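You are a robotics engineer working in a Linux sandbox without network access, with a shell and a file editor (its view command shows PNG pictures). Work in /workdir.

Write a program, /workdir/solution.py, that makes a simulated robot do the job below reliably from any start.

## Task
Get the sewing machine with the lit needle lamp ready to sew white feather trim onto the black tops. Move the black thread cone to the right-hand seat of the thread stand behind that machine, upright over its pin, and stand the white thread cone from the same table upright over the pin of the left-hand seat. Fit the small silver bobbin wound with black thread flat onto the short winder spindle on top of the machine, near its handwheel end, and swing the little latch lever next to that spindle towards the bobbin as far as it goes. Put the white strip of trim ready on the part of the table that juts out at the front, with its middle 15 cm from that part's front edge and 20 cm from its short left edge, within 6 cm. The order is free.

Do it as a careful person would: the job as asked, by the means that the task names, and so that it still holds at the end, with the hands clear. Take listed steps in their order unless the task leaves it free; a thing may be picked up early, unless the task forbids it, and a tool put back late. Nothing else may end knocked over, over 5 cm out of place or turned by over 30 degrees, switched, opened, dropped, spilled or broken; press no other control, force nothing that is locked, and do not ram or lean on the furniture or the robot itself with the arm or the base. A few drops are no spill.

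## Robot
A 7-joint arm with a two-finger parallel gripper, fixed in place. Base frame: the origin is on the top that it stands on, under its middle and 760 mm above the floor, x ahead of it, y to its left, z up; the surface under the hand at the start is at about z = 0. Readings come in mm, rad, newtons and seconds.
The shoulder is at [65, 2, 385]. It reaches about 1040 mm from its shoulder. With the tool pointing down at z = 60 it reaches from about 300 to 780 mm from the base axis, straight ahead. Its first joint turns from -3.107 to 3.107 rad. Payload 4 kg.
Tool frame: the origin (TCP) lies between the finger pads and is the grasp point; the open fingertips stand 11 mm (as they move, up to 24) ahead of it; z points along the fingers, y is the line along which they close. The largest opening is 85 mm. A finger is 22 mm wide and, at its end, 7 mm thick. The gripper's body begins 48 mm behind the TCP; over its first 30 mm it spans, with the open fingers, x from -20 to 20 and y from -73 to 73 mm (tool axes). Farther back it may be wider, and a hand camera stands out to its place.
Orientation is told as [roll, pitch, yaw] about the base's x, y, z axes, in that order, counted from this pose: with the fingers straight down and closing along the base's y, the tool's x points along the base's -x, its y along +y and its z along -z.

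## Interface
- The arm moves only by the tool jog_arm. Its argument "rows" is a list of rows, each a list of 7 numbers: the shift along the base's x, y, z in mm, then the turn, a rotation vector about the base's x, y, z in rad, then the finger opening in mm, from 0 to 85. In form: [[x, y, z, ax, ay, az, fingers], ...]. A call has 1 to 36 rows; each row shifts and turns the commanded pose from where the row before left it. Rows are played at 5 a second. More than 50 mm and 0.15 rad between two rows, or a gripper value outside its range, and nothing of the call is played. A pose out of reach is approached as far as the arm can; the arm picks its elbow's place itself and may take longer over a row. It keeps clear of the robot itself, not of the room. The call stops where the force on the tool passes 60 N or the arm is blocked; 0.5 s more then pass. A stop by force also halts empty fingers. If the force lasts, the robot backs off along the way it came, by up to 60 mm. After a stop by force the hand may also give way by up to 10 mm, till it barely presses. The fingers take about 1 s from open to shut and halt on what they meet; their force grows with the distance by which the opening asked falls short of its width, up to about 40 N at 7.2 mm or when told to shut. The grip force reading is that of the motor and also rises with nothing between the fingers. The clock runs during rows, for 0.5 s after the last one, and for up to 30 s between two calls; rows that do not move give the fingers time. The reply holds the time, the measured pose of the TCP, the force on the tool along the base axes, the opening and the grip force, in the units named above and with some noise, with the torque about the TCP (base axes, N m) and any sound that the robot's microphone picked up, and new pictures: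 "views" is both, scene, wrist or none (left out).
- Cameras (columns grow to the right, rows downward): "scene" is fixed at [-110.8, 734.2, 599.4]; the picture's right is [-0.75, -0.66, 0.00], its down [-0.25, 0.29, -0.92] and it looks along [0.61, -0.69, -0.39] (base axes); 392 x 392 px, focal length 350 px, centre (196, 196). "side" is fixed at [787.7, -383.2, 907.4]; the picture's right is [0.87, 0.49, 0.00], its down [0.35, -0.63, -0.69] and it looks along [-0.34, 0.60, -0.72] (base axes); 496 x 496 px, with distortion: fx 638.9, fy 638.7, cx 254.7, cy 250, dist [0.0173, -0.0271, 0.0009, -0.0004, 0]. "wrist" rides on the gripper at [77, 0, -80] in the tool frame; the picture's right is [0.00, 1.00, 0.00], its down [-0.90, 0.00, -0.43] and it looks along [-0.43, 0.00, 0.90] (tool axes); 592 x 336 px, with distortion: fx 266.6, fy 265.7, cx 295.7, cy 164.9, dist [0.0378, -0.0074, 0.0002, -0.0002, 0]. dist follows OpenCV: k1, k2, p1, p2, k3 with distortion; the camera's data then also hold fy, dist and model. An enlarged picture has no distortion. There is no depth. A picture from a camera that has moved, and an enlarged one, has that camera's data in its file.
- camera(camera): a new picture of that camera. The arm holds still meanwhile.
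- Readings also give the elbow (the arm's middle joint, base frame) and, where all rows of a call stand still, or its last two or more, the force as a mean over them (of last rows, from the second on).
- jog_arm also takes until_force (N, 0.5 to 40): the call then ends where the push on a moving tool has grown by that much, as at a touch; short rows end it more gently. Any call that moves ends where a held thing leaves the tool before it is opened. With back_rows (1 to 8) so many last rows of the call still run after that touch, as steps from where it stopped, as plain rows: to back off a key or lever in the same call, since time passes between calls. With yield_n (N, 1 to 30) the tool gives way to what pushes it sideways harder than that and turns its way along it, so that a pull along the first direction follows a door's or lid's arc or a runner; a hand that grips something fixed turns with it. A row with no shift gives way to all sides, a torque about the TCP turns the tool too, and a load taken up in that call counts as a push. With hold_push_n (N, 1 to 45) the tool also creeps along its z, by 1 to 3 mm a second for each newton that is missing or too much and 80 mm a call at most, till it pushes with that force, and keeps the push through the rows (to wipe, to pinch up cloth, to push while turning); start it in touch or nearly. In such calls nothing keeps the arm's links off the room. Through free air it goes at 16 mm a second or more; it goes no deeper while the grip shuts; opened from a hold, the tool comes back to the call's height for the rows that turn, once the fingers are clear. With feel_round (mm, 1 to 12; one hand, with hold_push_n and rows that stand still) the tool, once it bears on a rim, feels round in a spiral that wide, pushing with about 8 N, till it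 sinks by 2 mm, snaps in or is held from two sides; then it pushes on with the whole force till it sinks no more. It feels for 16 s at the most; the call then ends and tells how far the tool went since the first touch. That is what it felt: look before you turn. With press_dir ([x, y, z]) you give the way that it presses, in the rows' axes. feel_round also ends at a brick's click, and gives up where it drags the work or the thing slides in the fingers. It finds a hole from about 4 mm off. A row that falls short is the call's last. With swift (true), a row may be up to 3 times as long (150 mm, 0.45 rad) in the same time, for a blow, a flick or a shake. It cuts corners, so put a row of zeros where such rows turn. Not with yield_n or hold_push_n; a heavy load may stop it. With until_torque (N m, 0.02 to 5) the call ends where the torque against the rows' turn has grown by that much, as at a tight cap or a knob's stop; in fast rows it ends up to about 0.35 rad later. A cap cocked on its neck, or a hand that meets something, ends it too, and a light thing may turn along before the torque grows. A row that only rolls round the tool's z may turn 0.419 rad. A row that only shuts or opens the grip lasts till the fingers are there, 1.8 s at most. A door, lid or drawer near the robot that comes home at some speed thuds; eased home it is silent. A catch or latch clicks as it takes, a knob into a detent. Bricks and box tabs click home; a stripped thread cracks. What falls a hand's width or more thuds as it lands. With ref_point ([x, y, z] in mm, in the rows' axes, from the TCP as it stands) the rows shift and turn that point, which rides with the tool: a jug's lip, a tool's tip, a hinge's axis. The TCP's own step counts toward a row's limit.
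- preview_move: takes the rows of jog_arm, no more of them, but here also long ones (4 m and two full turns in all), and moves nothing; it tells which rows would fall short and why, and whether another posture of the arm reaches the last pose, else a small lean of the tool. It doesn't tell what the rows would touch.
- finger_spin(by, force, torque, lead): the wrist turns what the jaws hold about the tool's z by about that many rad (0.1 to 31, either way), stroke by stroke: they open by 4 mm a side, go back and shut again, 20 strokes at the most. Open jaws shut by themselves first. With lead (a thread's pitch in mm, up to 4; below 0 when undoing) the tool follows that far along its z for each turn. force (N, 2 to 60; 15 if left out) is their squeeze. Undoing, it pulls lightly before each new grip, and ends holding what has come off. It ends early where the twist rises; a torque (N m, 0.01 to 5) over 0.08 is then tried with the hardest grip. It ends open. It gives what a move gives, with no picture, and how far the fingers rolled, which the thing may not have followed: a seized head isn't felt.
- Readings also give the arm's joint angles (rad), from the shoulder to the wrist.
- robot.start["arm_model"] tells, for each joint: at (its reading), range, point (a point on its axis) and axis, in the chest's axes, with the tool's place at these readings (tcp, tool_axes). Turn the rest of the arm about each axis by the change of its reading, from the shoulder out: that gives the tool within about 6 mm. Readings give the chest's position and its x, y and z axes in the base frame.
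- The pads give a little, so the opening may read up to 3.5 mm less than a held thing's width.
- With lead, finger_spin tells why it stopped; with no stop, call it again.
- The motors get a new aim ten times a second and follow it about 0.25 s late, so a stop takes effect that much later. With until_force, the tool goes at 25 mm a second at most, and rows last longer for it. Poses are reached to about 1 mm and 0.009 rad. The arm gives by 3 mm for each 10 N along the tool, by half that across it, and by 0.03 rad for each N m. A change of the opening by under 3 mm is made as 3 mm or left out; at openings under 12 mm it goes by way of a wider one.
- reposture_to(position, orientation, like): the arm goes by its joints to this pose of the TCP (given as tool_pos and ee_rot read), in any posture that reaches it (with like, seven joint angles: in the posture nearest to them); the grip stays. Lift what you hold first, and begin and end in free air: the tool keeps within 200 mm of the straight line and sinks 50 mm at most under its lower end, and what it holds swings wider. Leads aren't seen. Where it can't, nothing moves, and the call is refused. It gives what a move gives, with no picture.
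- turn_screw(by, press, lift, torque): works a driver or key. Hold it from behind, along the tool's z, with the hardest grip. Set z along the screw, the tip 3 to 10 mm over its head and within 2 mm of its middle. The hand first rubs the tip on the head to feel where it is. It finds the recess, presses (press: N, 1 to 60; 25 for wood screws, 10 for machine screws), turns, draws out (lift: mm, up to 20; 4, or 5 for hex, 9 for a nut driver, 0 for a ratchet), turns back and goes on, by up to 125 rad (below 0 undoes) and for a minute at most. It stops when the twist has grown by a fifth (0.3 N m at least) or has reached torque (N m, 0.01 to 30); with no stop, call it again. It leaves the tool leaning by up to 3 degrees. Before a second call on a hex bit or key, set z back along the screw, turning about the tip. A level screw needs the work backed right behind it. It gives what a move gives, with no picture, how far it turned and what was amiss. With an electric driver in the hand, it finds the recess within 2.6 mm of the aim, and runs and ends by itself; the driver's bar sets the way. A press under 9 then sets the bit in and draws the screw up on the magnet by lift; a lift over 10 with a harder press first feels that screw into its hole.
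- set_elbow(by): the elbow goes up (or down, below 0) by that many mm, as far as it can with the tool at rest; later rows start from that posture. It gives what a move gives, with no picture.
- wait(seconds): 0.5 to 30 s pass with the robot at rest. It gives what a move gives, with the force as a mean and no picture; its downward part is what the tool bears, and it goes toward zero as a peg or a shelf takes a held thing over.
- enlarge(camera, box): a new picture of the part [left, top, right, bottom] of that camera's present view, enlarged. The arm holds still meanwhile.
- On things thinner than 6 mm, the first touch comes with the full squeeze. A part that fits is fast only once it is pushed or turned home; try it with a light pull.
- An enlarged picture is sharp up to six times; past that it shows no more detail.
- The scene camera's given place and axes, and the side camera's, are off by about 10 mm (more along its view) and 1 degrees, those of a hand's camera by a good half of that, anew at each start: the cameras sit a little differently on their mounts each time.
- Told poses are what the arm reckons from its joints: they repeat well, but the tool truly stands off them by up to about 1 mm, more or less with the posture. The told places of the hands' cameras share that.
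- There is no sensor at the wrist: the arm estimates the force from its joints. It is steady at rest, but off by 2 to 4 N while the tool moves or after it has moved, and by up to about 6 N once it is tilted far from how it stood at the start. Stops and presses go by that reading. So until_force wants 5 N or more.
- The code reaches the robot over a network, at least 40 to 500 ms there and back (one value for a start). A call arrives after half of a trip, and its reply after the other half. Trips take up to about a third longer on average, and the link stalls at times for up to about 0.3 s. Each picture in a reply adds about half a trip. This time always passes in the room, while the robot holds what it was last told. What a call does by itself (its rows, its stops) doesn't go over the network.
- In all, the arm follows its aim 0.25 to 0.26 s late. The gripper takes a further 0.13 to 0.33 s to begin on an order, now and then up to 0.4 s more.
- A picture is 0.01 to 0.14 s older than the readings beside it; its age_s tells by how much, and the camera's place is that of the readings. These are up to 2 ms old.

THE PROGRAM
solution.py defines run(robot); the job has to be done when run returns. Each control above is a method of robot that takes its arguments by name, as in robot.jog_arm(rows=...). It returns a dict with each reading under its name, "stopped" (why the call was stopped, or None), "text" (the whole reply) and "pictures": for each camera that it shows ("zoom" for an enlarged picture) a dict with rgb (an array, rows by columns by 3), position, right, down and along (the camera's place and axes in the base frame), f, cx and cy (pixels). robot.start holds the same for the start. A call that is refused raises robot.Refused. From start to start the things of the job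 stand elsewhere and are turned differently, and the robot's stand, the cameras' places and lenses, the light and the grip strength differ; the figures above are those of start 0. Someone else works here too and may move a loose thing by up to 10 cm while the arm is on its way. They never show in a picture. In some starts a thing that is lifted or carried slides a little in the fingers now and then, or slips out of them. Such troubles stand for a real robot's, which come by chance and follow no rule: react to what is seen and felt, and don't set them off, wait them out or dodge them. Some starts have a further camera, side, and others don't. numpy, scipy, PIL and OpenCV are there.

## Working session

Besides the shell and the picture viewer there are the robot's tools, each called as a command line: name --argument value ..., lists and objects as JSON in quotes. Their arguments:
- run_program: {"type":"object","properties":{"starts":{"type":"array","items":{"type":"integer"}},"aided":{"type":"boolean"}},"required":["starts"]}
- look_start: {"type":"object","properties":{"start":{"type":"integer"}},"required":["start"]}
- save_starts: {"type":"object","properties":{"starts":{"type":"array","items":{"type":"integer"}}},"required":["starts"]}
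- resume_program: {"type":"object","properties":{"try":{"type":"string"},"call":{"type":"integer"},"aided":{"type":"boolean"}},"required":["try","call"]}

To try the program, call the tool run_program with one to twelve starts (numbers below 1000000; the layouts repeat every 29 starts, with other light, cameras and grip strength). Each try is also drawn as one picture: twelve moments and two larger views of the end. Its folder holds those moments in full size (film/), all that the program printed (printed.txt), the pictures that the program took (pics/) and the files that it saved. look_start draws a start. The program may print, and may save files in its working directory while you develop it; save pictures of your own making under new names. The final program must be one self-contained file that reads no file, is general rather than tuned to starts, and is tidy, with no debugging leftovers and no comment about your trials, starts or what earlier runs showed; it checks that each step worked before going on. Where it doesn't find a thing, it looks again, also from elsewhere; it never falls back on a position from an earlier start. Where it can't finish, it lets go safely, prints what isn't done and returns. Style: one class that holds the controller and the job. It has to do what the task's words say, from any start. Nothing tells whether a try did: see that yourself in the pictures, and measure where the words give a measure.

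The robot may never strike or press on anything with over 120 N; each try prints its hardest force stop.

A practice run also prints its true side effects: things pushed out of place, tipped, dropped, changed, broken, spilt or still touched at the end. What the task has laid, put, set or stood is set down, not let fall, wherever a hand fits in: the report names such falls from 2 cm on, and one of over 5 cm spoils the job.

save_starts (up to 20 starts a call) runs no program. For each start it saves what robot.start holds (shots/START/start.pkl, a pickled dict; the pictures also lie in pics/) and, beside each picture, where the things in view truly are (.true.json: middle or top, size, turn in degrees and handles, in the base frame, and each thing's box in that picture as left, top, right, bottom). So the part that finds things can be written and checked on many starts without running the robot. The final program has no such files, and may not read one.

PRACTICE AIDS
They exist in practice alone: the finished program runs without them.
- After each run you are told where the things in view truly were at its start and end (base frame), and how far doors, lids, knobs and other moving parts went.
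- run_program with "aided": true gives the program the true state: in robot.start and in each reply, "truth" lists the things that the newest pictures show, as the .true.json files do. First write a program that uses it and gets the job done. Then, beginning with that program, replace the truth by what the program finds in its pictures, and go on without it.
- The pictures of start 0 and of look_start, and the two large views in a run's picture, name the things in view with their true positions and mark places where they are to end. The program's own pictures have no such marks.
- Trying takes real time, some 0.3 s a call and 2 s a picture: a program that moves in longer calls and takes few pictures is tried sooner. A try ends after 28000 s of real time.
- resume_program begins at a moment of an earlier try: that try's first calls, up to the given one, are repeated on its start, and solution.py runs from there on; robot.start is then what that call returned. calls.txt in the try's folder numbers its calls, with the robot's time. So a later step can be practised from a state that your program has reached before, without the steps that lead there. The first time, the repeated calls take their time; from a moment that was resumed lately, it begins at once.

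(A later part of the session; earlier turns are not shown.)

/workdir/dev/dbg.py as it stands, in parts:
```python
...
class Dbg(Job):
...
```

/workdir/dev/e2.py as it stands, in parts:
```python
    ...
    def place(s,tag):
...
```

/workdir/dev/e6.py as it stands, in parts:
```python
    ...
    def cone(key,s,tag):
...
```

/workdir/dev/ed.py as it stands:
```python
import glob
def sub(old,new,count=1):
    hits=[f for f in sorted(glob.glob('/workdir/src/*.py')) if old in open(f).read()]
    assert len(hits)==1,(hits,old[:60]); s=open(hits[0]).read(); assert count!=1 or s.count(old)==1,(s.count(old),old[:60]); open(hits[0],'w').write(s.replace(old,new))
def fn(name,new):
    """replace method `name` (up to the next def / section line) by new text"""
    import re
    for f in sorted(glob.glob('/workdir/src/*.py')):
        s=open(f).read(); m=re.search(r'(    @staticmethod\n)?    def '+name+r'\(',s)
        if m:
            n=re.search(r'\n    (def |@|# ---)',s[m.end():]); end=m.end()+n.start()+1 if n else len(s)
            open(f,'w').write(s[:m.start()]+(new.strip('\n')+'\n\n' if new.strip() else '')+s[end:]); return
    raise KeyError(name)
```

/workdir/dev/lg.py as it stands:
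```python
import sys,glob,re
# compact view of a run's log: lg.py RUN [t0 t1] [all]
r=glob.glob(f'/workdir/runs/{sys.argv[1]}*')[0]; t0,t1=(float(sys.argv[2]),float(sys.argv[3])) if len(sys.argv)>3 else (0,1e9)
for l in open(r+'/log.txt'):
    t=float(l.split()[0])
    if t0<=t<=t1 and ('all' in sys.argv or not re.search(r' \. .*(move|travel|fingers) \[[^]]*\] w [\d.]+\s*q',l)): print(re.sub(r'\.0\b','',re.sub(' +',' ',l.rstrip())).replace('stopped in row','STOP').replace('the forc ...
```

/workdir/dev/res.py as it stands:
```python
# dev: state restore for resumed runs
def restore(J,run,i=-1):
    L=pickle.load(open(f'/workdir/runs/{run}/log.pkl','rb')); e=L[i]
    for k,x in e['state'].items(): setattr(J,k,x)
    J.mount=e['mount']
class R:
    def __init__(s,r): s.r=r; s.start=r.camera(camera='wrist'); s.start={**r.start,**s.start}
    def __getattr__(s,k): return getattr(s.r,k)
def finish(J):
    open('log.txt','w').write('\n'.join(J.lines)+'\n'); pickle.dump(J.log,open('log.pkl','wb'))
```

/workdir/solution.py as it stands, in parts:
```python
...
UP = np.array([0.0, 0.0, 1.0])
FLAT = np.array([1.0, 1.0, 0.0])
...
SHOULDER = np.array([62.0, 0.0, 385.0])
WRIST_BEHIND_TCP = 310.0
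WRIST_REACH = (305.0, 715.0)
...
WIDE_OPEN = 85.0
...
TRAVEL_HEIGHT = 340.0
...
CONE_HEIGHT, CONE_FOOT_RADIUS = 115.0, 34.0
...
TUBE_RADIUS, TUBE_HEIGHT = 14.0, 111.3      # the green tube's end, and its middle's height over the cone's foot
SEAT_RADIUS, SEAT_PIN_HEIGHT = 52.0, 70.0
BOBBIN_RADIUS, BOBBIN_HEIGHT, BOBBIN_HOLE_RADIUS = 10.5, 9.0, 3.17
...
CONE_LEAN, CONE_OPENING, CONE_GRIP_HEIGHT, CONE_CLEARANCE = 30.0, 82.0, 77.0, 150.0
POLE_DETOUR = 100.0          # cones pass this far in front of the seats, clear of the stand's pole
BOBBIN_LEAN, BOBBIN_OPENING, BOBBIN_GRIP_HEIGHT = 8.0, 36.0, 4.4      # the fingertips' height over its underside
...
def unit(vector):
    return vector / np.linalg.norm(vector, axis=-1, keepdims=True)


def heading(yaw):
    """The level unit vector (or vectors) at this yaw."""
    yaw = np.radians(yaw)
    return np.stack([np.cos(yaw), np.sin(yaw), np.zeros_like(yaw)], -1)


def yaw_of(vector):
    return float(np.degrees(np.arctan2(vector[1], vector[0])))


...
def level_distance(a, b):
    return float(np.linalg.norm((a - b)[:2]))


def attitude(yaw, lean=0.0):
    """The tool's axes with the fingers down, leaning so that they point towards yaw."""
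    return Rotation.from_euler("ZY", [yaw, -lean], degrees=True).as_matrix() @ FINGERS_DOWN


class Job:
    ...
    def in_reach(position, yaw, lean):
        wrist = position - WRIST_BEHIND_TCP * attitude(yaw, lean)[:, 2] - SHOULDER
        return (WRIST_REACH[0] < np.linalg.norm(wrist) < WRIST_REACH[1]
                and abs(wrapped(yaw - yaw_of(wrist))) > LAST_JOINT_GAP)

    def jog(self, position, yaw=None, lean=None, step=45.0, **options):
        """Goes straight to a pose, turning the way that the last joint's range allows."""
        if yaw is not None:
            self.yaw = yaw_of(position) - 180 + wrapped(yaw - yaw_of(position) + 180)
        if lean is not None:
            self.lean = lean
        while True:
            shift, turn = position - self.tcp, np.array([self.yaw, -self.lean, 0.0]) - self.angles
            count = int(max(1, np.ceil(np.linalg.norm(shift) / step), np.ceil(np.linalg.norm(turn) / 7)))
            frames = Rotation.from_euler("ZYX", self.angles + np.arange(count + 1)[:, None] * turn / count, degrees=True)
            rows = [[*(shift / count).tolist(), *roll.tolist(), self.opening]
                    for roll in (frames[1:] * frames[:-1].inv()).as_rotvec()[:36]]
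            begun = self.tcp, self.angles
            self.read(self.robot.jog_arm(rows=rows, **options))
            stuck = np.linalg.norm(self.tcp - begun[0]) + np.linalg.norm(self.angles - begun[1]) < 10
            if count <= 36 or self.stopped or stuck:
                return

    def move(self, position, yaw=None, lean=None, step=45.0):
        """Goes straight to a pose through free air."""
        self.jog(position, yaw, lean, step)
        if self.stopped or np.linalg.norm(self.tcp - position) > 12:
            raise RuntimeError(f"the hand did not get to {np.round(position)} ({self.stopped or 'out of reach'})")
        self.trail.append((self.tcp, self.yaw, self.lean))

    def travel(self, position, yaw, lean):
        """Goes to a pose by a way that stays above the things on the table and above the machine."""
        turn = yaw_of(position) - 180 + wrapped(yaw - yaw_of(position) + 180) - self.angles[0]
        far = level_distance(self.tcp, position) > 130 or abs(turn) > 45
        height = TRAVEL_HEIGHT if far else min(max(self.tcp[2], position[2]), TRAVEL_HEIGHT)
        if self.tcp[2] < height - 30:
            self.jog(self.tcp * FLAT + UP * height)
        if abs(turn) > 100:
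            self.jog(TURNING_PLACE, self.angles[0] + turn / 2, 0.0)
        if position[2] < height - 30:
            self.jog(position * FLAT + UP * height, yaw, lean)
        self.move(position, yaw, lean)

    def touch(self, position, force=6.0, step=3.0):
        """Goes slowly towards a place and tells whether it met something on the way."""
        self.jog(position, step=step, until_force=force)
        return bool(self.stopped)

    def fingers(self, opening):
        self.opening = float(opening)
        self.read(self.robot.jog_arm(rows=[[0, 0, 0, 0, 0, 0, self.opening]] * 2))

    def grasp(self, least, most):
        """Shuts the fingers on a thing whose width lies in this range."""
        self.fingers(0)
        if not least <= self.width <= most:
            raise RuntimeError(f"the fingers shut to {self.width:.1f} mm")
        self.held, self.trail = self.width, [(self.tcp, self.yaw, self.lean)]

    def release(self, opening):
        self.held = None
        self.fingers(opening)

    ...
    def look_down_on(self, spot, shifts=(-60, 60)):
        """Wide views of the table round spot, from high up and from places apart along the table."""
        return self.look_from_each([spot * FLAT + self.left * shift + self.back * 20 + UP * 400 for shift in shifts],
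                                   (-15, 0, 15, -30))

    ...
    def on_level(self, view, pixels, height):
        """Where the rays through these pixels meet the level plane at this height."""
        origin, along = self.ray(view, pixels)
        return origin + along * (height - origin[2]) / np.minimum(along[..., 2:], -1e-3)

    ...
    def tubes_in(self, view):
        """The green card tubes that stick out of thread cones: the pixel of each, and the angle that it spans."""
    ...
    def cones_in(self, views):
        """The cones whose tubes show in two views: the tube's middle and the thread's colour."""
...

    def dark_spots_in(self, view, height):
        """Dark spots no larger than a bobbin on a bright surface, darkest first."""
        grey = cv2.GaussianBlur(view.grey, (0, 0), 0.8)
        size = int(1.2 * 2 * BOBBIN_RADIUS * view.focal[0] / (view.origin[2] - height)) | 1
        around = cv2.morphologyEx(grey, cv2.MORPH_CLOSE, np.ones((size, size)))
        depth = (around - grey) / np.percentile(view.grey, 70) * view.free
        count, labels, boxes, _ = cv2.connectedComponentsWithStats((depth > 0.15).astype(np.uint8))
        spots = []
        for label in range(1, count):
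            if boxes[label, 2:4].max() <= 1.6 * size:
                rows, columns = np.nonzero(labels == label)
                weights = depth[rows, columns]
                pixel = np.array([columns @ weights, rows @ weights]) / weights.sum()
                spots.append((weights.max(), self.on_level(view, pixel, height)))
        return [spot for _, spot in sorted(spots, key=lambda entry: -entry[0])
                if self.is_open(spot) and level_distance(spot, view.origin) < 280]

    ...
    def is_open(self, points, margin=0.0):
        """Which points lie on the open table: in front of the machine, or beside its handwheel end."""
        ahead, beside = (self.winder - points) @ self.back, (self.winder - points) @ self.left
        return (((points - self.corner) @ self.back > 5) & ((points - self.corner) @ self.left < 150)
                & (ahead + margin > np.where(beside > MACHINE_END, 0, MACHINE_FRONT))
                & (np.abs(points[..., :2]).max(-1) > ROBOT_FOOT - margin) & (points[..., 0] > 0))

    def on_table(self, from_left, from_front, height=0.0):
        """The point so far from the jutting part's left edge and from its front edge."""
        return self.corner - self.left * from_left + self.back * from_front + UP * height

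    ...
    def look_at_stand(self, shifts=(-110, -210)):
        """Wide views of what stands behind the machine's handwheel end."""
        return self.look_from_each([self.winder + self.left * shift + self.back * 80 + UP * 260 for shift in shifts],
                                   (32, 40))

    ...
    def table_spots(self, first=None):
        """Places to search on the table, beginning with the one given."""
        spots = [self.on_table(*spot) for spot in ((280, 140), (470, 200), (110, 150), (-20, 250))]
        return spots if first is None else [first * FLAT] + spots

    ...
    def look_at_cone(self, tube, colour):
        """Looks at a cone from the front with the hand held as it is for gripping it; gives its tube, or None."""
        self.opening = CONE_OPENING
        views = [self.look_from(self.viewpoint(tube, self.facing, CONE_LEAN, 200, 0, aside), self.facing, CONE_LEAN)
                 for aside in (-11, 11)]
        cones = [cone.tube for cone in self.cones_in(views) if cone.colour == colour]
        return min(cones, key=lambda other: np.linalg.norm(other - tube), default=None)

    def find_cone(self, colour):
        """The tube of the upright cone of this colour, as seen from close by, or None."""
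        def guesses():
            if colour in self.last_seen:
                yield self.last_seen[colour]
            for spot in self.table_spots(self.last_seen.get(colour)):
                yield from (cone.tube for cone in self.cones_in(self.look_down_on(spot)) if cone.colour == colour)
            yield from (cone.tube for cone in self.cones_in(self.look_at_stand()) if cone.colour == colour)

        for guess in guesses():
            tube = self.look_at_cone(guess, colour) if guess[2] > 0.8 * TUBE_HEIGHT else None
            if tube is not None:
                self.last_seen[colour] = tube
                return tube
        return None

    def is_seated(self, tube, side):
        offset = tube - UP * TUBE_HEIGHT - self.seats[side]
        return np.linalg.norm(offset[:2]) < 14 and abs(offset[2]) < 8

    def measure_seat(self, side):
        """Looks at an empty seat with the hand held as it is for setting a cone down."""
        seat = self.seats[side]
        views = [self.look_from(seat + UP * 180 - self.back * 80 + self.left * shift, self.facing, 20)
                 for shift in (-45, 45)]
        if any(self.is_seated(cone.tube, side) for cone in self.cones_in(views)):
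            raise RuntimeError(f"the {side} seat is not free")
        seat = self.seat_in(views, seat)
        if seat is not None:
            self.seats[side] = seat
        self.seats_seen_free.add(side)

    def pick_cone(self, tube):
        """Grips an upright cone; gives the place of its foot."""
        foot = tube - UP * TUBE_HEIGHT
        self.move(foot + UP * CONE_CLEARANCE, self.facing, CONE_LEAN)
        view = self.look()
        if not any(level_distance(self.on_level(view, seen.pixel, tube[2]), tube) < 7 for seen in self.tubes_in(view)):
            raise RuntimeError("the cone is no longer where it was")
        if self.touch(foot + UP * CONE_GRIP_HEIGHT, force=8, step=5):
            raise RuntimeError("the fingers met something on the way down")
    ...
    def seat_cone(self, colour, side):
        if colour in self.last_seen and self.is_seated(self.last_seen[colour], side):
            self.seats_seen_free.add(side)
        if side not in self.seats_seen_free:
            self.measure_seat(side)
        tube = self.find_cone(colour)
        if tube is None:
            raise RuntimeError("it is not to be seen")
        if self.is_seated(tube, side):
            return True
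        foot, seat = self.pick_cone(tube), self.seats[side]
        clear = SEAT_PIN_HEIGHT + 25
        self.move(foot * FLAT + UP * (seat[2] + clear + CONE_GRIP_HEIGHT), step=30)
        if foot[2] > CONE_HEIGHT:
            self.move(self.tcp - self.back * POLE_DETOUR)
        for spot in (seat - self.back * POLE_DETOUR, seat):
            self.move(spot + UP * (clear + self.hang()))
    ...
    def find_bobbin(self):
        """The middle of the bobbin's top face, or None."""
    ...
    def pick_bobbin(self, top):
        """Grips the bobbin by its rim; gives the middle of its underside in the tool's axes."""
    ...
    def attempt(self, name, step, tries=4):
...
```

View /workdir/dev/a.png

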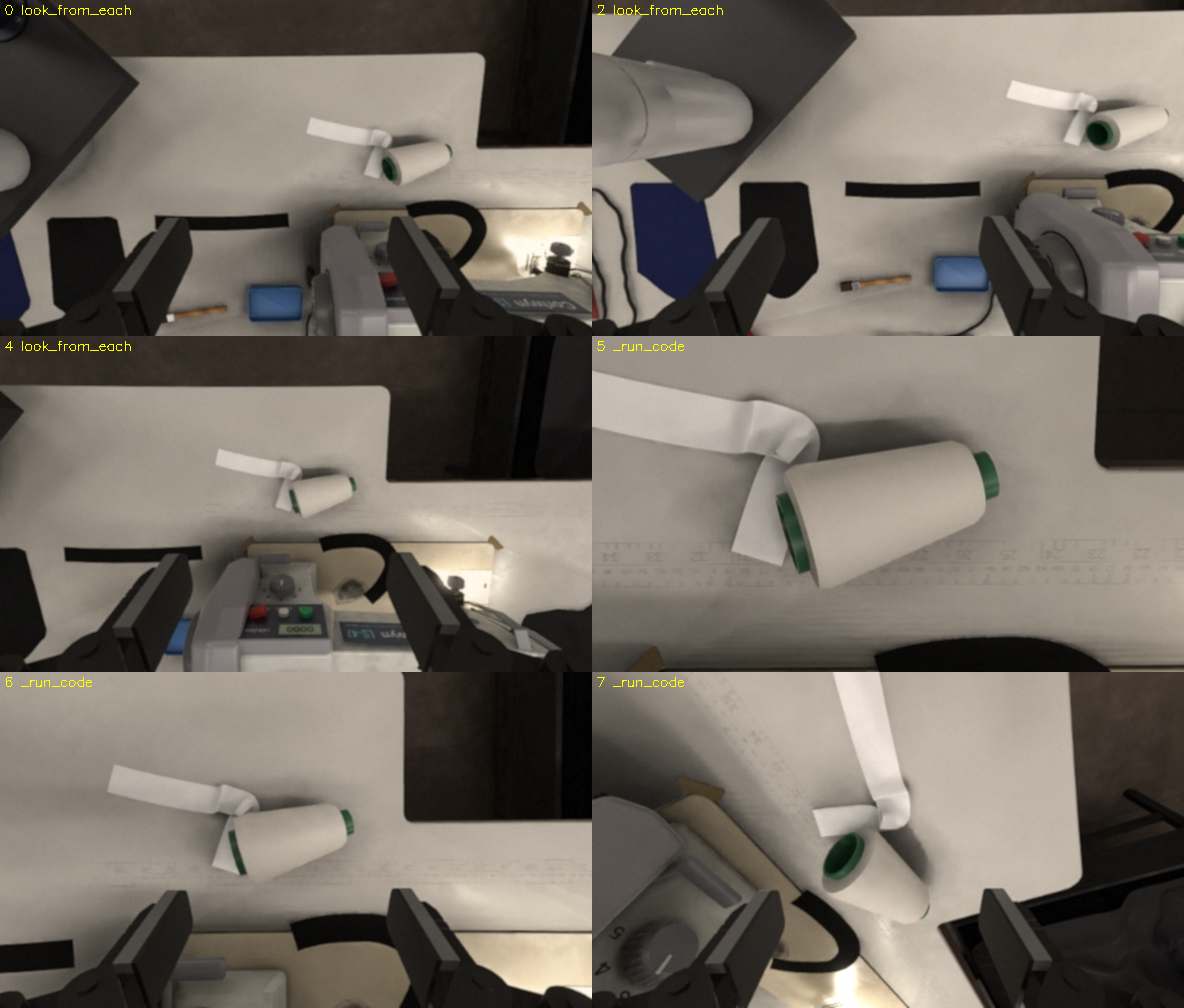

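```bash
cd /workdir/dev; python - <<'E'
from ed import *
sub('''    def dark_spots_in(self, view, height):''','''    def tube_ends_in(self, view):
        """The ends of card tubes that lie on the open table: the width and the place of each, narrowest first."""
        ends = [(tube.angle, self.on_level(view, tube.pixel, LYING_CONE_HEIGHT)) for tube in self.tubes_in(view)]
        ends = [(angle * np.linalg.norm(end - view.origin), end) for angle, end in ends if self.is_open(end, 40)]
        return sorted(ends, key=lambda end: end[0])

    def lying_cone_in(self, view):
        """A cone that lies on its side: its middle and the yaw from its tip to its foot; or None."""
        for (narrow, tip), (wide, foot) in itertools.combinations(self.tube_ends_in(view), 2):
            if wide > 1.2 * narrow and 0.8 < level_distance(tip, foot) / CONE_HEIGHT < 1.1:
                return (tip + foot) / 2, yaw_of(foot - tip)
        return None

    def dark_spots_in(self, view, height):''')
sub('''SEAT_RADIUS, SEAT_PIN_HEIGHT =''','''LYING_CONE_HEIGHT, LYING_CONE_TILT = 28.0, 97.0      # of its middle over the table, and from upright
SEAT_RADIUS, SEAT_PIN_HEIGHT =''')
fn('find_cone','''
    def find_cone(self, colour):
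        """The tube of the upright cone of this colour, as seen from close by. A cone that has fallen is stood up."""
        def guesses():
            if colour in self.last_seen:
                yield self.last_seen[colour]
            for spot in self.table_spots(self.last_seen.get(colour)):
                views = self.look_down_on(spot)
                yield from (cone.tube for cone in self.cones_in(views)
                            if cone.colour == colour and cone.tube[2] > 0.8 * TUBE_HEIGHT and self.is_open(cone.tube, 60))
                lying = self.find_lying_cone(views)
                if lying:
                    self.last_seen[colour] = self.free_place(views) + UP * TUBE_HEIGHT
                    self.stand_up(*lying, self.last_seen[colour] * FLAT)
                    yield self.last_seen[colour]
            yield from (cone.tube for cone in self.cones_in(self.look_at_stand()) if cone.colour == colour)

        for guess in guesses():
            tube = self.look_at_cone(guess, colour)
            if tube is not None and tube[2] > 0.8 * TUBE_HEIGHT:
                self.last_seen[colour] = tube
                return tube
        raise RuntimeError("it is not to be seen")

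    def find_lying_cone(self, views):
        """Looks straight down on the tube ends that these views show; gives a lying cone's middle and yaw, or None."""
        lying = None
        for _, spot in [end for view in views for end in self.tube_ends_in(view)][:3]:
            for _ in range(2):
                for view in self.look_down_on(lying[0] if lying else spot, shifts=(0,)):
                    lying = self.lying_cone_in(view) or lying
            if lying:
                break
        return lying

    def free_place(self, views):
        """A place in front of the machine that these views show free."""
        spots = [spot for view in views for spot in self.dark_spots_in(view, BOBBIN_HEIGHT)]
        return max((self.on_table(from_left, 150) for from_left in (230, 150, 310)),
                   key=lambda place: min([70] + [level_distance(place, spot) for spot in spots]))

    def stand_up(self, middle, yaw, place):
        """Grips a lying cone across its middle and sets it on its foot at place."""
        lean, height = LYING_CONE_LEAN, UP * CONE_CLEARANCE
        yaw += next((turn for turn in (0, 13, -13, 26, -26) if self.in_reach(middle, yaw + turn, lean)), 0)
        self.opening = WIDE_OPEN
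        self.travel(middle + UP * 70, yaw, lean)
        if self.touch(middle, force=10, step=5):
            raise RuntimeError("the fingers met something on the way down")
        self.grasp(45, 70)
        self.move(middle * FLAT + height, step=25)
        self.move(place + height, lean=0, step=25)
        self.move(place + height, self.facing - 180)
        self.move(place + height, lean=lean - LYING_CONE_TILT)
        if not self.touch(place + UP * (CONE_HEIGHT / 2 - 20), step=4):
            raise RuntimeError("its foot did not come down on the table")
        self.release(WIDE_OPEN)
        self.move(self.tcp - self.axes[:, 2] * 75, step=15)
        self.move(self.tcp + UP * 120)
        self.move(place + UP * TRAVEL_HEIGHT, lean=0)
''')
sub('''POLE_DETOUR = 100.0 ''','''LYING_CONE_LEAN = 22.0
POLE_DETOUR = 100.0 ''')
sub('''        tube = self.find_cone(colour)
        if tube is None:
            raise RuntimeError("it is not to be seen")
''','''        tube = self.find_cone(colour)
''')
E
cat > x1.py <<'E'
def run(robot):
    J=Dbg(R(robot)); restore(J,'023_start14'); J.seats={'right':np.array([583.2, -66.9, 259.7]), 'left':np.array([724.7, 32.4, 260.3])}; J.seats_seen_free={'left'}
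    try:
        print(J.attempt('white',lambda:J.seat_cone('white','left'),2))
    finally: finish(J)
E
cd ..; cat src/[a-z]_*.py dev/dbg.py dev/res.py dev/x1.py > solution.py
```

```text
(no output)
```

resume_program --try "023_start14" --call 202 --aided true

```text
start 14: the program ran to its end; ended at 370 s after 30 calls; force stops 0; side effects: cone white tipped; picture: runs/025_start14/film.png
truly, at the start (base frame, mm): thread cone middle [725.0, 32.0, 318.0], turned -135.0 degrees; thread stand second seat top [583.0, -67.0, 260.0], turned -135.0 degrees; thread cone middle [365.0, 289.0, 58.0], turned 7.0 degrees; thread stand first seat top [725.0, 32.0, 260.0], turned -135.0 degrees; bobbin middle [387.0, 429.0, 5.0], turned 102.0 degrees; winder spindle top [647.0, 272.0, 226.0], turned -135.0 degrees; bobbin winder latch middle [629.0, 248.0, 233.0], turned to 0.0 degrees (shut 0.0, open 26.0); feather trim middle [212.0, 141.0, 1.0], its own corners [[114.0, 222.0, 1.0], [296.0, 46.0, 2.0], [315.0, 70.0, 1.0], [137.0, 241.0, 1.0]], 100% lying open; sewing table front strip top [134.0, 120.0, 0.0], turned -135.0 degrees
truly, at the end (base frame, mm): thread cone middle [584.0, -68.0, 318.0], turned -135.0 degrees; thread stand second seat top [583.0, -67.0, 260.0], turned -135.0 degrees; thread cone middle [534.0, 443.0, 28.0], turned -34.0 degrees; thread stand first seat top [725.0, 32.0, 260.0], turned -135.0 degrees; bobbin middle [647.0, 272.0, 231.0], turned 113.0 degrees; winder spindle top [647.0, 272.0, 226.0], turned -135.0 degrees; bobbin winder latch middle [635.0, 251.0, 233.0], turned to 26.0 degrees (shut 0.0, open 26.0); feather trim middle [443.0, 396.0, 2.0], its own corners [[361.0, 339.0, 1.0], [494.0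, 360.0, 1.0], [520.0, 373.0, 1.0], [346.0, 365.0, 1.0]], 98% lying open; sewing table front strip top [134.0, 120.0, 0.0], turned -135.0 degrees; sew button middle [606.0, 321.0, 176.0], slid to -0.0 (shut 0.0, open 3.0); power switch middle [561.0, 277.0, 176.0], turned to 14.0 degrees (shut -14.0, open 14.0); winder spindle middle [647.0, 272.0, 225.0], turned to 58.5 degrees (shut 0.0, open 360.0); stitch length dial middle [582.0, 295.0, 98.0], turned to 0.0 degrees (shut -90.0, open 90.0); reverse lever middle [552.0, 297.0, 56.0], turned to -0.0 degrees (shut 0.0, open 24.0); handwheel middle [547.0, 172.0, 150.0], turned to 0.0 degrees (shut 0.0, open 360.0); feather trim middle [695.0, 411.0, 2.0], its own corners [[698.0, 464.0, 3.0], [596.0, 373.0, 1.0], [771.0, 353.0, 3.0], [772.0, 365.0, 3.0]], 100% lying open
truly, parts that move: bobbin winder latch turns from 0 (shut) to 26 (open) degrees: 0 at the start, 0 to 26 on the way, 26 at the end; sew button slides from 0 (shut) to 3 (open) mm: -0 at the start, -0 to -0 on the way, -0 at the end; winder spindle turns from 0 (shut) to 360 (open) degrees: 58.5 at the start, 58.5 to 58.5 on the way, 58.5 at the end; needle lamp button slides from 0 (shut) to 3 (open) mm: -0 at the start, -0 to -0 on the way, -0 at the end; power switch turns from -14 (shut) to 14 (open) degrees: 14 at the start, 14 to 14 on the way, 14 at the end; pre-tension knob turns from 0 (shut) to 180 (open) degrees: 90 at the start, 90 to 90 on the way, 90 at the end; stitch length dial turns from -90 (shut) to 90 (open) degrees: 0 at the start, 0 to 0 on the way, 0 at the end; handwheel turns from 0 (shut) to 360 (open) degrees: 0 at the start, 0 to 0 on the way, 0 at the end
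white: the hand did not get to [535. 445.  98.] (out of reach)
white: the hand did not get to [535. 445.  98.] (out of reach)
False
```

```bash
cd /workdir; python dev/lg.py 025 0 1000 all | head -22; cat dev/kin.py
```

```text
 316 . __init__ __init__ [519.1, 417.5, 398.9] w 85.2 q 0.5 0.9 -0.3 0.6 0 1.7 1.6
 318.1 . travel move [359.8, 303.4, 400.2] w 85.2 q 0.3 0.3 -0.4 1.5 -0.1 1.3 1.7
 318.1 PIC 0 look_from_each
 320.5 . travel move [445.9, 389.6, 400.1] w 85.2 q 0.5 0.6 -0.4 1 -0 1.5 1.6
 320.5 PIC 1 look_from_each
 320.5 = cones_in []
 320.5 = tube_ends_in [[20.78, [561.3, 494.78, 28]], [44.8, [510.85, 399.7, 28]]]
 320.5 = tube_ends_in [[23.18, [560.15, 493, 28]], [43.32, [510.26, 397.59, 28]]]
 322 . travel move [523.8, 385.3, 400.3] w 85.2 q 0.5 0.8 -0.4 0.7 -0 1.7 1.7
 322 PIC 2 look_from_each
 322 = tube_ends_in [[24.23, [561.03, 492.55, 28]], [42.1, [509.19, 397.7, 28]]]
 322 = lying_cone_in [[535.11, 445.13, 28], -118.66]
 322 = dark_spots_in [[86.06, 193.88, 9], [512.06, 244.5, 9], [439.51, 431.39, 9], [563.03, 275.43, 9], [593.03, 307.26, 9]]
 322 = dark_spots_in [[564.83, 496.83, 9], [595.66, 545.74, 9], [508.24, 241.13, 9], [672.32, 427.85, 9], [441.38, 434.26, 9], [606.56, 326.81, 9], [467.72, 424.2, 9], [570.75, 431.86, 9], [442.44, 425.34, 9], [567.97, 422.58, 9]]
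 325.2 . stand_up travel [531.4, 427, 358.9] w 85.2 q 0.8 1.1 -0 0.1 0.2 2 0.7
 326.9 . travel move [532.6, 436.5, 213] w 85.2 q 0.8 1.4 0 0 0.1 2 0.5
 328.1 . clear_hand fingers [532.7, 436.7, 213.4] w 85.2 q 0.8 1.4 0 0 0.1 2 0.5
 334.2 . _run_code clear_hand [530.7, 434.4, 242.1] w 85.2 q 0.8 1.4 -0.3 0 0.5 2 0.5
 335.4 . clear_hand fingers [531, 435, 242.7] w 85.2 q 0.8 1.4 -0.3 0 0.5 2 0.5
 339.8 . look_from travel [531.3, 433.9, 263] w 82 q 0.8 1.3 -0.5 0 0.6 2 0.5
 342.9 . look_from travel [361.6, 398.9, 340.3] w 82 q 0.9 0.7 -0.7 1.3 0.8 1.6 0.8
 344.3 . travel move [362.1, 399.1, 191.1] w 82 q 0.9 0.9 -0.6 1.5 0.9 1.4 0.6
import pickle,numpy as np
from scipy.spatial.transform import Rotation as Ro
from scipy.optimize import least_squares
m=pickle.load(open('/workdir/shots/0/start.pkl','rb'))['arm_model']
AT=np.array(m['at']); PT=np.array(m['point'])+[0,0,384.8]; AX=np.array(m['axis']); AX/=np.linalg.norm(AX,axis=1)[:,None]
T0=np.array(m['tcp'])+[0,0,384.8]; R0=np.array(m['tool_axes']).T; RG=np.array(m['range'])
def fk(q):
    R=np.eye(3); t=np.zeros(3)
    for a,p,d in zip(AX,PT,q-AT):
        r=Ro.from_rotvec(a*d).as_matrix(); t=t+R@(p-r@p); R=R@r
    return R@T0+t,R@R0
def ik(p,R,q0=None):
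    az=np.arctan2(p[1],p[0]-60)
    if q0 is None:
        yaw=np.arctan2(-R[1,0],-R[0,0]); q0=np.array([az,0.3,0,1.3,0,1.4,(yaw-az)%(2*np.pi)-np.pi])
    def f(x):
        q=np.insert(x,2,0); t,r=fk(q); return np.r_[(t-p)/300,Ro.from_matrix(r@R.T).as_rotvec()]
    s=least_squares(f,np.delete(q0,2)); return np.insert(s.x,2,0),np.linalg.norm(s.fun)
```

```bash
cd /workdir/dev; python - <<'E'
from ed import *
fn('stand_up','''
    def stand_up(self, middle, yaw, place):
        """Grips a lying cone across its body, tips it upright in the air and sets it on its foot at place."""
        grip = middle - heading(yaw) * (CONE_GRIP_HEIGHT - CONE_HEIGHT / 2)
        yaw, lean = self.first_in_reach([grip, grip + UP * 70], [(yaw + turn, lean) for turn in (0, 13, -13, 26, -26)
                                                                 for lean in (22, 14, 7, 0)])
        self.opening = WIDE_OPEN
        self.travel(grip + UP * 70, yaw, lean)
        if self.touch(grip, force=10, step=5):
            raise RuntimeError("the fingers met something on the way down")
        self.grasp(42, 68)
        self.move(grip + UP * 70, step=25)
        self.move(place + UP * CONE_CLEARANCE, lean=0, step=25)
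        self.move(place + UP * CONE_CLEARANCE, self.facing - 180)
        self.move(place + UP * CONE_CLEARANCE, lean=max(lean - LYING_CONE_TILT, -86))
        if not self.touch(place + UP * CONE_HEIGHT / 2, step=4):
            raise RuntimeError("its foot did not come down on the table")
        self.release(WIDE_OPEN)
        self.move(self.tcp - self.axes[:, 2] * 60, step=15)
        self.move(self.tcp + UP * 120)
        self.move(place + UP * TRAVEL_HEIGHT, lean=0)
''')
sub('LYING_CONE_LEAN = 22.0\n','')
sub('''    def jog(self, position''','''    def first_in_reach(self, positions, attitudes):
        """The first of these (yaw, lean) pairs with which the hand gets to all of the positions."""
        for yaw, lean in attitudes:
            if all(self.in_reach(position, yaw, lean) for position in positions):
                return yaw, lean
        raise RuntimeError("it is out of reach")

    @staticmethod
    def over(position, height, yaw, lean):
        """The place at this height over position, drawn in towards the robot where it is out of reach."""
        wrist = position * FLAT + UP * height - WRIST_BEHIND_TCP * attitude(yaw, lean)[:, 2] - SHOULDER
        excess = np.linalg.norm(wrist[:2]) - np.sqrt(WRIST_REACH[1] ** 2 - wrist[2] ** 2)
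        return position * FLAT + UP * height - unit(wrist * FLAT) * max(excess, 0)

    def jog(self, position''')
sub("self.jog(self.tcp * FLAT + UP * height)","self.jog(self.over(self.tcp, height, self.yaw, self.lean))")
sub("self.jog(position * FLAT + UP * height, yaw, lean)","self.jog(self.over(position, height, yaw, lean), yaw, lean)")
E
cd ..; cat src/[a-z]_*.py dev/dbg.py dev/res.py dev/x1.py > solution.py
```

```text
(no output)
```

resume_program --try "023_start14" --call 202 --aided true

```text
start 14: the program ran to its end; ended at 397 s after 41 calls; force stops 0; side effects: none; picture: runs/026_start14/film.png
truly, at the start (base frame, mm): thread cone middle [725.0, 32.0, 318.0], turned -135.0 degrees; thread stand second seat top [583.0, -67.0, 260.0], turned -135.0 degrees; thread cone middle [365.0, 289.0, 58.0], turned 7.0 degrees; thread stand first seat top [725.0, 32.0, 260.0], turned -135.0 degrees; bobbin middle [387.0, 429.0, 5.0], turned 102.0 degrees; winder spindle top [647.0, 272.0, 226.0], turned -135.0 degrees; bobbin winder latch middle [629.0, 248.0, 233.0], turned to 0.0 degrees (shut 0.0, open 26.0); feather trim middle [212.0, 141.0, 1.0], its own corners [[114.0, 222.0, 1.0], [296.0, 46.0, 2.0], [315.0, 70.0, 1.0], [137.0, 241.0, 1.0]], 100% lying open; sewing table front strip top [134.0, 120.0, 0.0], turned -135.0 degrees
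truly, at the end (base frame, mm): thread cone middle [584.0, -68.0, 318.0], turned -135.0 degrees; thread stand second seat top [583.0, -67.0, 260.0], turned -135.0 degrees; thread cone middle [727.0, 30.0, 318.0], turned -101.0 degrees; thread stand first seat top [725.0, 32.0, 260.0], turned -135.0 degrees; bobbin middle [647.0, 272.0, 231.0], turned 113.0 degrees; winder spindle top [647.0, 272.0, 226.0], turned -135.0 degrees; bobbin winder latch middle [635.0, 251.0, 233.0], turned to 26.0 degrees (shut 0.0, open 26.0); feather trim middle [442.0, 396.0, 2.0], its own corners [[359.0, 340.0, 1.0], [494.0, 359.0, 1.0], [520.0, 373.0, 1.0], [344.0, 365.0, 1.0]], 98% lying open; sewing table front strip top [134.0, 120.0, 0.0], turned -135.0 degrees; winder spindle middle [647.0, 272.0, 225.0], turned to 58.5 degrees (shut 0.0, open 360.0); handwheel middle [547.0, 172.0, 150.0], turned to 0.0 degrees (shut 0.0, open 360.0); power switch middle [561.0, 277.0, 176.0], turned to 14.0 degrees (shut -14.0, open 14.0); stitch length dial middle [582.0, 295.0, 98.0], turned to 0.0 degrees (shut -90.0, open 90.0)
truly, parts that move: bobbin winder latch turns from 0 (shut) to 26 (open) degrees: 0 at the start, 0 to 26 on the way, 26 at the end; sew button slides from 0 (shut) to 3 (open) mm: -0 at the start, -0 to -0 on the way, -0 at the end; winder spindle turns from 0 (shut) to 360 (open) degrees: 58.5 at the start, 58.5 to 58.5 on the way, 58.5 at the end; needle lamp button slides from 0 (shut) to 3 (open) mm: -0 at the start, -0 to -0 on the way, -0 at the end; power switch turns from -14 (shut) to 14 (open) degrees: 14 at the start, 14 to 14 on the way, 14 at the end; pre-tension knob turns from 0 (shut) to 180 (open) degrees: 90 at the start, 90 to 90 on the way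, 90 at the end; stitch length dial turns from -90 (shut) to 90 (open) degrees: 0 at the start, 0 to 0 on the way, 0 at the end; handwheel turns from 0 (shut) to 360 (open) degrees: 0 at the start, 0 to 0 on the way, 0 at the end
True
```

```bash
cd /workdir; python dev/lg.py 026 0 1000 all | grep -v dark_spots | sed -n '12,50p'
```

```text
 322.1 = lying_cone_in [[534.71, 445.3, 28], -119.24]
 325.7 . stand_up travel [515.6, 434.5, 340.5] w 85.2 q 0.8 1 0 0.5 0 1.8 0.3
 327.7 . travel move [544.8, 462.9, 98] w 85.2 [('thread', [534, 443, 28], 97)] q 0.8 1.3 0 0.6 0 1.4 0.3
 331.4 . stand_up touch [544.8, 462.8, 27] w 85.2 [('thread', [534, 443, 28], 97), ('feathe', [443, 396, 2], None)] q 0.8 1.4 0 0.5 0 1.3 0.3
 333.9 . grasp fingers [544.9, 462.8, 27.3] w 52.8 [('thread', [534, 443, 28], 97), ('feathe', [443, 396, 2], None)] q 0.8 1.4 0 0.5 0 1.3 0.3
 335.2 . stand_up move [543.9, 461.5, 97.1] w 52.8 [('thread', [533, 441, 97], 97)] q 0.8 1.3 0 0.6 0 1.4 0.3
 338.5 . stand_up move [375.3, 334.4, 150.5] w 52.8 [('thread', [365, 315, 148], 90)] q 0.8 0.7 -0 1.8 0 0.7 0.2
 342.4 . stand_up move [374.2, 332.4, 150.7] w 52.8 [('thread', [359, 347, 148], 90)] q 1.1 0.7 0.5 1.8 -0.5 0.7 -1.2
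 345.7 . stand_up move [373.5, 332.8, 149.8] w 52.8 [('thread', [374, 332, 128], 4)] q 1.9 1.7 1 1.3 0.1 1.4 -2.1
 350.5 . stand_up touch [373.8, 332.1, 81.1] w 52.8 STOP 20: force [('thread', [374, 331, 59], 4), ('feathe', [443, 396, 2], None)] q 1.8 1.8 1 1.1 0.1 1.4 -2.2
 352.2 . release fingers [373.7, 332.2, 81] w 85.2 [('thread', [371, 335, 58], 1), ('feathe', [443, 397, 2], None)] q 1.8 1.8 1 1.1 0.1 1.4 -2.2
 353.8 . stand_up move [331, 375.2, 85.5] w 85.2 ('F', [-6, -4, 2]) [('thread', [371, 335, 58], 1)] q 1.9 1.8 1 1 0.1 1.6 -2.2
 355.1 . stand_up move [331, 374, 206.1] w 85.2 q 1.9 1.5 0.9 1.2 0.3 1.6 -2.2
 358.4 . stand_up move [373.5, 333.4, 339.8] w 85.2 q 1.2 0.5 0.6 1.6 -0.3 1.2 -1.3
 361.7 . look_from travel [451, 261.1, 390] w 82.4 q 0.8 0.4 0.3 1.4 -0.1 1.3 0.3
 365.2 . look_from travel [362.8, 397.9, 338.8] w 82.4 q 1.2 0.6 0 1.3 0.5 1.4 1
 366.7 . travel move [362.6, 398.8, 191.9] w 82.4 q 1.2 0.8 0.1 1.5 0.5 1.1 0.9
 366.7 PIC 3 look_at_cone
 368.1 . travel move [307.9, 344.2, 192.4] w 82.4 q 1.3 0.7 0.1 1.8 0.5 1 0.7
 368.1 PIC 4 look_at_cone
 368.1 = cones_in [{'tube': [368.76, 335.6, 112.77], 'colour': 'white'}]
 369.6 . pick_cone move [368.9, 335.8, 149.9] w 82.4 [('thread', [371, 335, 58], 1)] q 1.2 0.8 0.1 1.7 0.6 0.9 0.8
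 369.6 PIC 5 pick_cone
 373.6 . pick_cone touch [369.6, 335.3, 78.4] w 82.4 [('thread', [371, 335, 58], 1), ('feathe', [443, 397, 2], None)] q 1.2 1 0.1 1.7 0.6 0.8 0.7
 375.9 . grasp fingers [368.5, 336.3, 78.8] w 55.6 [('thread', [371, 334, 58], 1), ('feathe', [442, 396, 2], None)] q 1.2 1 0.1 1.7 0.6 0.8 0.7
 379.2 . seat_cone move [368.6, 334.5, 432.9] w 55.6 [('thread', [370, 332, 412], 1)] q 1.2 0.4 0.1 1.3 0.5 1.6 1.2
 381.7 . seat_cone move [654.6, 103.1, 431.1] w 55.6 [('thread', [656, 101, 410], 1)] q 0.5 0.5 0.2 1.2 0.4 1.2 1.9
 383.8 . seat_cone move [724.2, 33.5, 433.2] w 55.6 [('thread', [726, 31, 412], 1)] q 0.3 0.7 0.2 1 0.4 1.2 2.1
 385.5 . seat_cone move [724.4, 31.8, 419.2] w 55.6 [('thread', [726, 29, 398], 1)] q 0.3 0.7 0.2 1 0.4 1.2 2.1
 390.8 . seat_cone touch [724.9, 31.2, 339.2] w 55.6 STOP 23: force [('thread', [727, 29, 318], 1)] q 0.3 0.7 0.2 1.2 0.4 1 2
 392.5 . release fingers [724.9, 31.2, 339.2] w 78.8 [('thread', [727, 30, 318], 0)] q 0.3 0.7 0.2 1.2 0.4 1 2
 393.9 . seat_cone move [724.6, 31.4, 409.8] w 78.8 [('thread', [727, 30, 318], 0)] q 0.3 0.7 0.1 1 0.4 1.2 2
 395 . travel move [712.7, 98.3, 451.5] w 82.8 q 0.4 0.7 0.1 0.9 0.4 1.4 2
 395 PIC 6 look_at_cone
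 396.5 . travel move [658.4, 43.9, 452.6] w 82.8 q 0.4 0.5 0.1 1.2 0.4 1.2 2
 396.5 PIC 7 look_at_cone
 396.5 = cones_in [{'tube': [725.16, 31.74, 371.43], 'colour': 'white'}]
```

```bash
cd /workdir; for r in runs/0{18,19,20,21,22,23}_*; do grep -n -B1 -A1 -E "left the tool|thud" $r/log.txt | cut -c1-210 | sed "s|^|${r:5} |; s/ q .*//; s/  */ /g"; done | head -50
```

```text
018_start2 89- 100.2 . grasp fingers [334.8, 343.7, 79.8] w 55.5 [('thread', [334.0, 344.0, 58.0], 0)]
018_start2 90: 102.0 . seat_cone move [335.3, 343.8, 216.0] w 8.4 stopped in row 5: the held thing left the tool; the commanded pose is 
018_start2 91- 103.7 . clear_hand fingers [335.1, 343.8, 215.9] w 20.1 
021_start2 88- 104.4 . grasp fingers [335.6, 344.1, 79.5] w 55.5 [('thread', [335.0, 344.0, 58.0], 0)]
021_start2 89: 106.2 . seat_cone move [335.8, 344.4, 238.7] w 27.9 stopped in row 6: the held thing left the tool; the commanded pose is 
021_start2 90- 108.1 . clear_hand fingers [335.5, 344.4, 238.5] w 39.6 
021_start6 103- 134.9 . grasp fingers [332.9, 360.1, 78.1] w 55.9 [('thread', [334.0, 359.0, 58.0], 0), ('bobbin', [391.0, 453.0, 5.0], 0)]
021_start6 104: 137.0 . seat_cone move [333.4, 360.0, 259.0] w 19.6 stopped in row 7: the held thing left the tool; the commanded pose is thud 
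021_start6 105- 138.9 . clear_hand fingers [333.4, 360.2, 259.4] w 32.0 
021_start6 --
021_start6 157- 207.7 . fit_bobbin move [504.5, 399.4, 53.3] w 19.1 [('bobbin', [505.0, 399.0, 30.0], 1)]
021_start6 158: 209.8 . fit_bobbin move [504.3, 399.4, 214.1] w 0.0 stopped in row 7: the held thing left the tool; the commanded pose is thud 
021_start6 159- 211.4 . clear_hand fingers [504.5, 399.4, 214.3] w 12.0 
022_start8 55- 77.6 . grasp fingers [724.3, 34.1, 338.1] w 56.7 [('thread', [725.0, 32.0, 318.0], 0)]
022_start8 56: 79.5 . seat_cone move [724.0, 34.1, 431.5] w 8.0 stopped in row 4: the held thing left the tool; the commanded pose is [('thread', [728.0, 34.0, 318.0], 0)]
022_start8 57- 81.4 . clear_hand fingers [724.2, 34.1, 431.4] w 19.9 [('thread', [728.0, 34.0, 318.0], 0)]
022_start8 --
022_start8 102- 146.5 . grasp fingers [316.4, 399.8, 79.6] w 56.1 [('thread', [318.0, 397.0, 58.0], 0), ('bobbin', [394.0, 435.0, 5.0], 0)]
022_start8 103: 148.6 . seat_cone move [316.7, 398.6, 223.2] w 18.1 stopped in row 5: the held thing left the tool; the commanded pose is 
022_start8 104- 150.5 . clear_hand fingers [316.6, 399.0, 223.2] w 30.0 
022_start8 --
022_start8 116- 170.4 . grasp fingers [311.5, 390.1, 78.0] w 56.7 [('thread', [312.0, 388.0, 58.0], 0), ('bobbin', [394.0, 435.0, 5.0], 0)]
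022_start8 117: 172.8 . seat_cone move [311.2, 390.2, 221.5] w 0.0 stopped in row 5: the held thing left the tool; the commanded pose is 
022_start8 118- 174.4 . clear_hand fingers [311.1, 390.4, 221.4] w 12.0 
023_start8 58- 76.0 . grasp fingers [723.9, 33.9, 337.8] w 56.7 [('thread', [725.0, 32.0, 318.0], 0)]
023_start8 59: 77.7 . seat_cone move [724.8, 33.9, 430.0] w 21.6 stopped in row 4: the held thing left the tool; the commanded pose is [('thread', [727.0, 34.0, 318.0], 0)]
023_start8 60- 79.6 . clear_hand fingers [724.6, 33.9, 430.1] w 34.0 [('thread', [727.0, 34.0, 318.0], 0)]
023_start8 --
023_start8 106- 149.8 . seat_cone move [317.1, 398.9, 432.4] w 56.5 [('thread', [319.0, 396.0, 412.0], 0)]
023_start8 107: 151.8 . seat_cone move [508.3, 232.4, 433.5] w 23.9 stopped in row 6: the held thing left the tool; the commanded pose is thud 
023_start8 108- 153.9 . clear_hand fingers [508.2, 232.6, 433.5] w 35.9 grep: runs/019_start41/log.txt: No such file or directory
grep: runs/020_start41/log.txt: No such file or directory
```

```bash
cd /workdir; python dev/lg.py 023_start8 140 185 all | cut -c1-190 | sed 's/ q .*//'; grep -n "PIC" runs/023_start8/log.txt | awk '$2>151 && $2<175'
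```

```text
 143.1 . pick_cone touch [316.8, 400.4, 78] w 81.9 [('thread', [317, 397, 58], 0), ('bobbin', [394, 435, 5], 0)]
 145.8 . grasp fingers [316.3, 400, 78.1] w 56.5 [('thread', [318, 397, 58], 0), ('bobbin', [394, 435, 5], 0)]
 149.8 . seat_cone move [317.1, 398.9, 432.4] w 56.5 [('thread', [319, 396, 412], 0)]
 151.8 . seat_cone move [508.3, 232.4, 433.5] w 23.9 STOP 6: the held thing left the tool; the commanded pose is thud
 153.9 . clear_hand fingers [508.2, 232.6, 433.5] w 35.9
 155.6 . _run_code clear_hand [508.1, 232.5, 514.2] w 35.9
 157.8 . clear_hand fingers [508.1, 232.5, 513.5] w 84.8
 161.1 . look_from travel [306.2, 464, 340.6] w 84.8
 163.8 . travel move [303.8, 464.9, 191.4] w 84.8
 163.8 PIC 30 look_at_cone
 165.7 . travel move [250.7, 410, 190.4] w 84.8
 165.7 PIC 31 look_at_cone
 165.7 = cones_in [{'tube': [456.08, 269.51, 109.81], 'colour': 'white'}]
 168.6 . pick_cone move [456.9, 270.5, 149.7] w 84.8 [('thread', [456, 268, 58], 0)]
 168.6 PIC 32 pick_cone
 173 . pick_cone touch [454.7, 268.7, 75.7] w 84.8 [('thread', [456, 268, 58], 0)]
 175.5 . grasp fingers [455, 269.1, 76.2] w 57.1 [('thread', [455, 267, 58], 0)]
 179.2 . seat_cone move [456.2, 269.2, 433.6] w 57.1 [('thread', [457, 267, 415], 0)]
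 181.3 . seat_cone move [655.4, 105, 431.5] w 57.1 [('thread', [656, 104, 412], 1)]
 182.8 . seat_cone move [725.2, 33.8, 432.2] w 57.1 [('thread', [726, 32, 413], 0)]
 183.8 . seat_cone move [725.4, 33.7, 420.1] w 57.1 [('thread', [726, 32, 401], 0)]
113: 163.8 PIC 30 look_at_cone
115: 165.7 PIC 31 look_at_cone
118: 168.6 PIC 32 pick_cone
```

```bash
cd /workdir; grep -n "find_bobbin\|dark_spots" runs/023_start13/log.txt | head -3 | cut -c1-150; awk '$2>140 && $2<165' runs/023_start13/calls.txt | tr '\n' ';'; python dev/lg.py 023_start13 140 160 all | cut -c1-100 | tail -12
cat > dev/x2.py <<'E'
def tru(J,name):
    return [(t['centre'],t.get('tilt')) for t in J.reply.get('truth') or [] if t['name']==name]
def run(robot):
    J=Dbg(R(robot)); restore(J,'023_start13'); rng=np.random.default_rng(1)
    try:
        for k in range(10):
            top=J.find_bobbin(); J.fingers(85); print(k,'found',None if top is None else top.round(),tru(J,'bobbin'))
            if top is None: break
            J.pick_bobbin(top); J.move(J.tcp+UP*25); J.move(J.on_table(290,200,J.tcp[2])); h=rng.uniform(100,290)
            J.move(J.tcp*FLAT+UP*(h-50),step=25); J.held=None; J.opening=30; J.jog(J.tcp+UP*75,step=25); print('  dropped from',round(h))
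    finally: finish(J)
E
cat src/[a-z]_*.py dev/dbg.py dev/res.py dev/x2.py > solution.py
```

```text
104: 136.2 = dark_spots_in [[493.79, 390.32, 9.0], [483.47, 388.04, 9.0], [487.25, 226.35, 9.0], [630.97, 577.89, 9.0], [551.56, 281.72, 9.0], [450.02
105: 136.2 PIC 29 find_bobbin
85 142.0 s jog_arm;86 143.0 s jog_arm;87 143.2 s enlarge;88 144.5 s jog_arm;89 144.8 s enlarge;90 146.0 s jog_arm;91 147.6 s jog_arm;92 148.6 s jog_arm;93 150.4 s jog_arm;94 152.5 s jog_arm;95 152.8 s enlarge;96 154.4 s jog_arm;97 157.3 s jog_arm;98 160.1 s jog_arm;99 160.3 s enlarge;100 161.6 s jog_arm;101 163.8 s jog_arm; 144.5 PIC 31 pick_bobbin
 144.5 = bobbin_in {'top': [494.58, 390.59, 9], 'by_size': [494.25, 390.9, 9.51]}
 146 . pick_bobbin move [491.4, 391.6, 38.5] w 36.4 [('bobbin', [493, 391, 5], 0)] q 0.9 1.1 0.2 1.3
 147.6 . pick_bobbin touch [491.5, 392.5, 28.3] w 36.4 [('bobbin', [493, 391, 5], 0)] q 0.9 1.1 0.2 
 148.6 . pick_bobbin touch [492.4, 393.3, 27] w 36.4 [('bobbin', [493, 391, 5], 0)] q 0.9 1.1 0.2 1.
 150.4 . grasp fingers [492.4, 393.5, 27.3] w 20.4 [('bobbin', [494, 392, 5], 0)] q 0.9 1.1 0.2 1.3 
 152.5 . fit_bobbin move [492.2, 392.9, 51.8] w 20.4 [('bobbin', [494, 392, 29], 0)] q 0.9 1.1 0.3 1
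 152.5 PIC 32 bobbin_in_hand
 152.5 = bobbin_in {'top': [495.6, 390.89, 33.48], 'by_size': [494.94, 391.53, 34.37]}
 152.5 = bobbin_in_hand [0.79, 1.06, 26.57]
 154.4 . fit_bobbin move [461, 342.3, 51.7] w 20.4 [('bobbin', [462, 341, 29], 0)] q 0.9 1 0.2 1.6 -
 157.3 . fit_bobbin move [461, 342.7, 297.2] w 19.6 [('bobbin', [462, 341, 274], 0)] q 1 0.6 0.3 1.4
```

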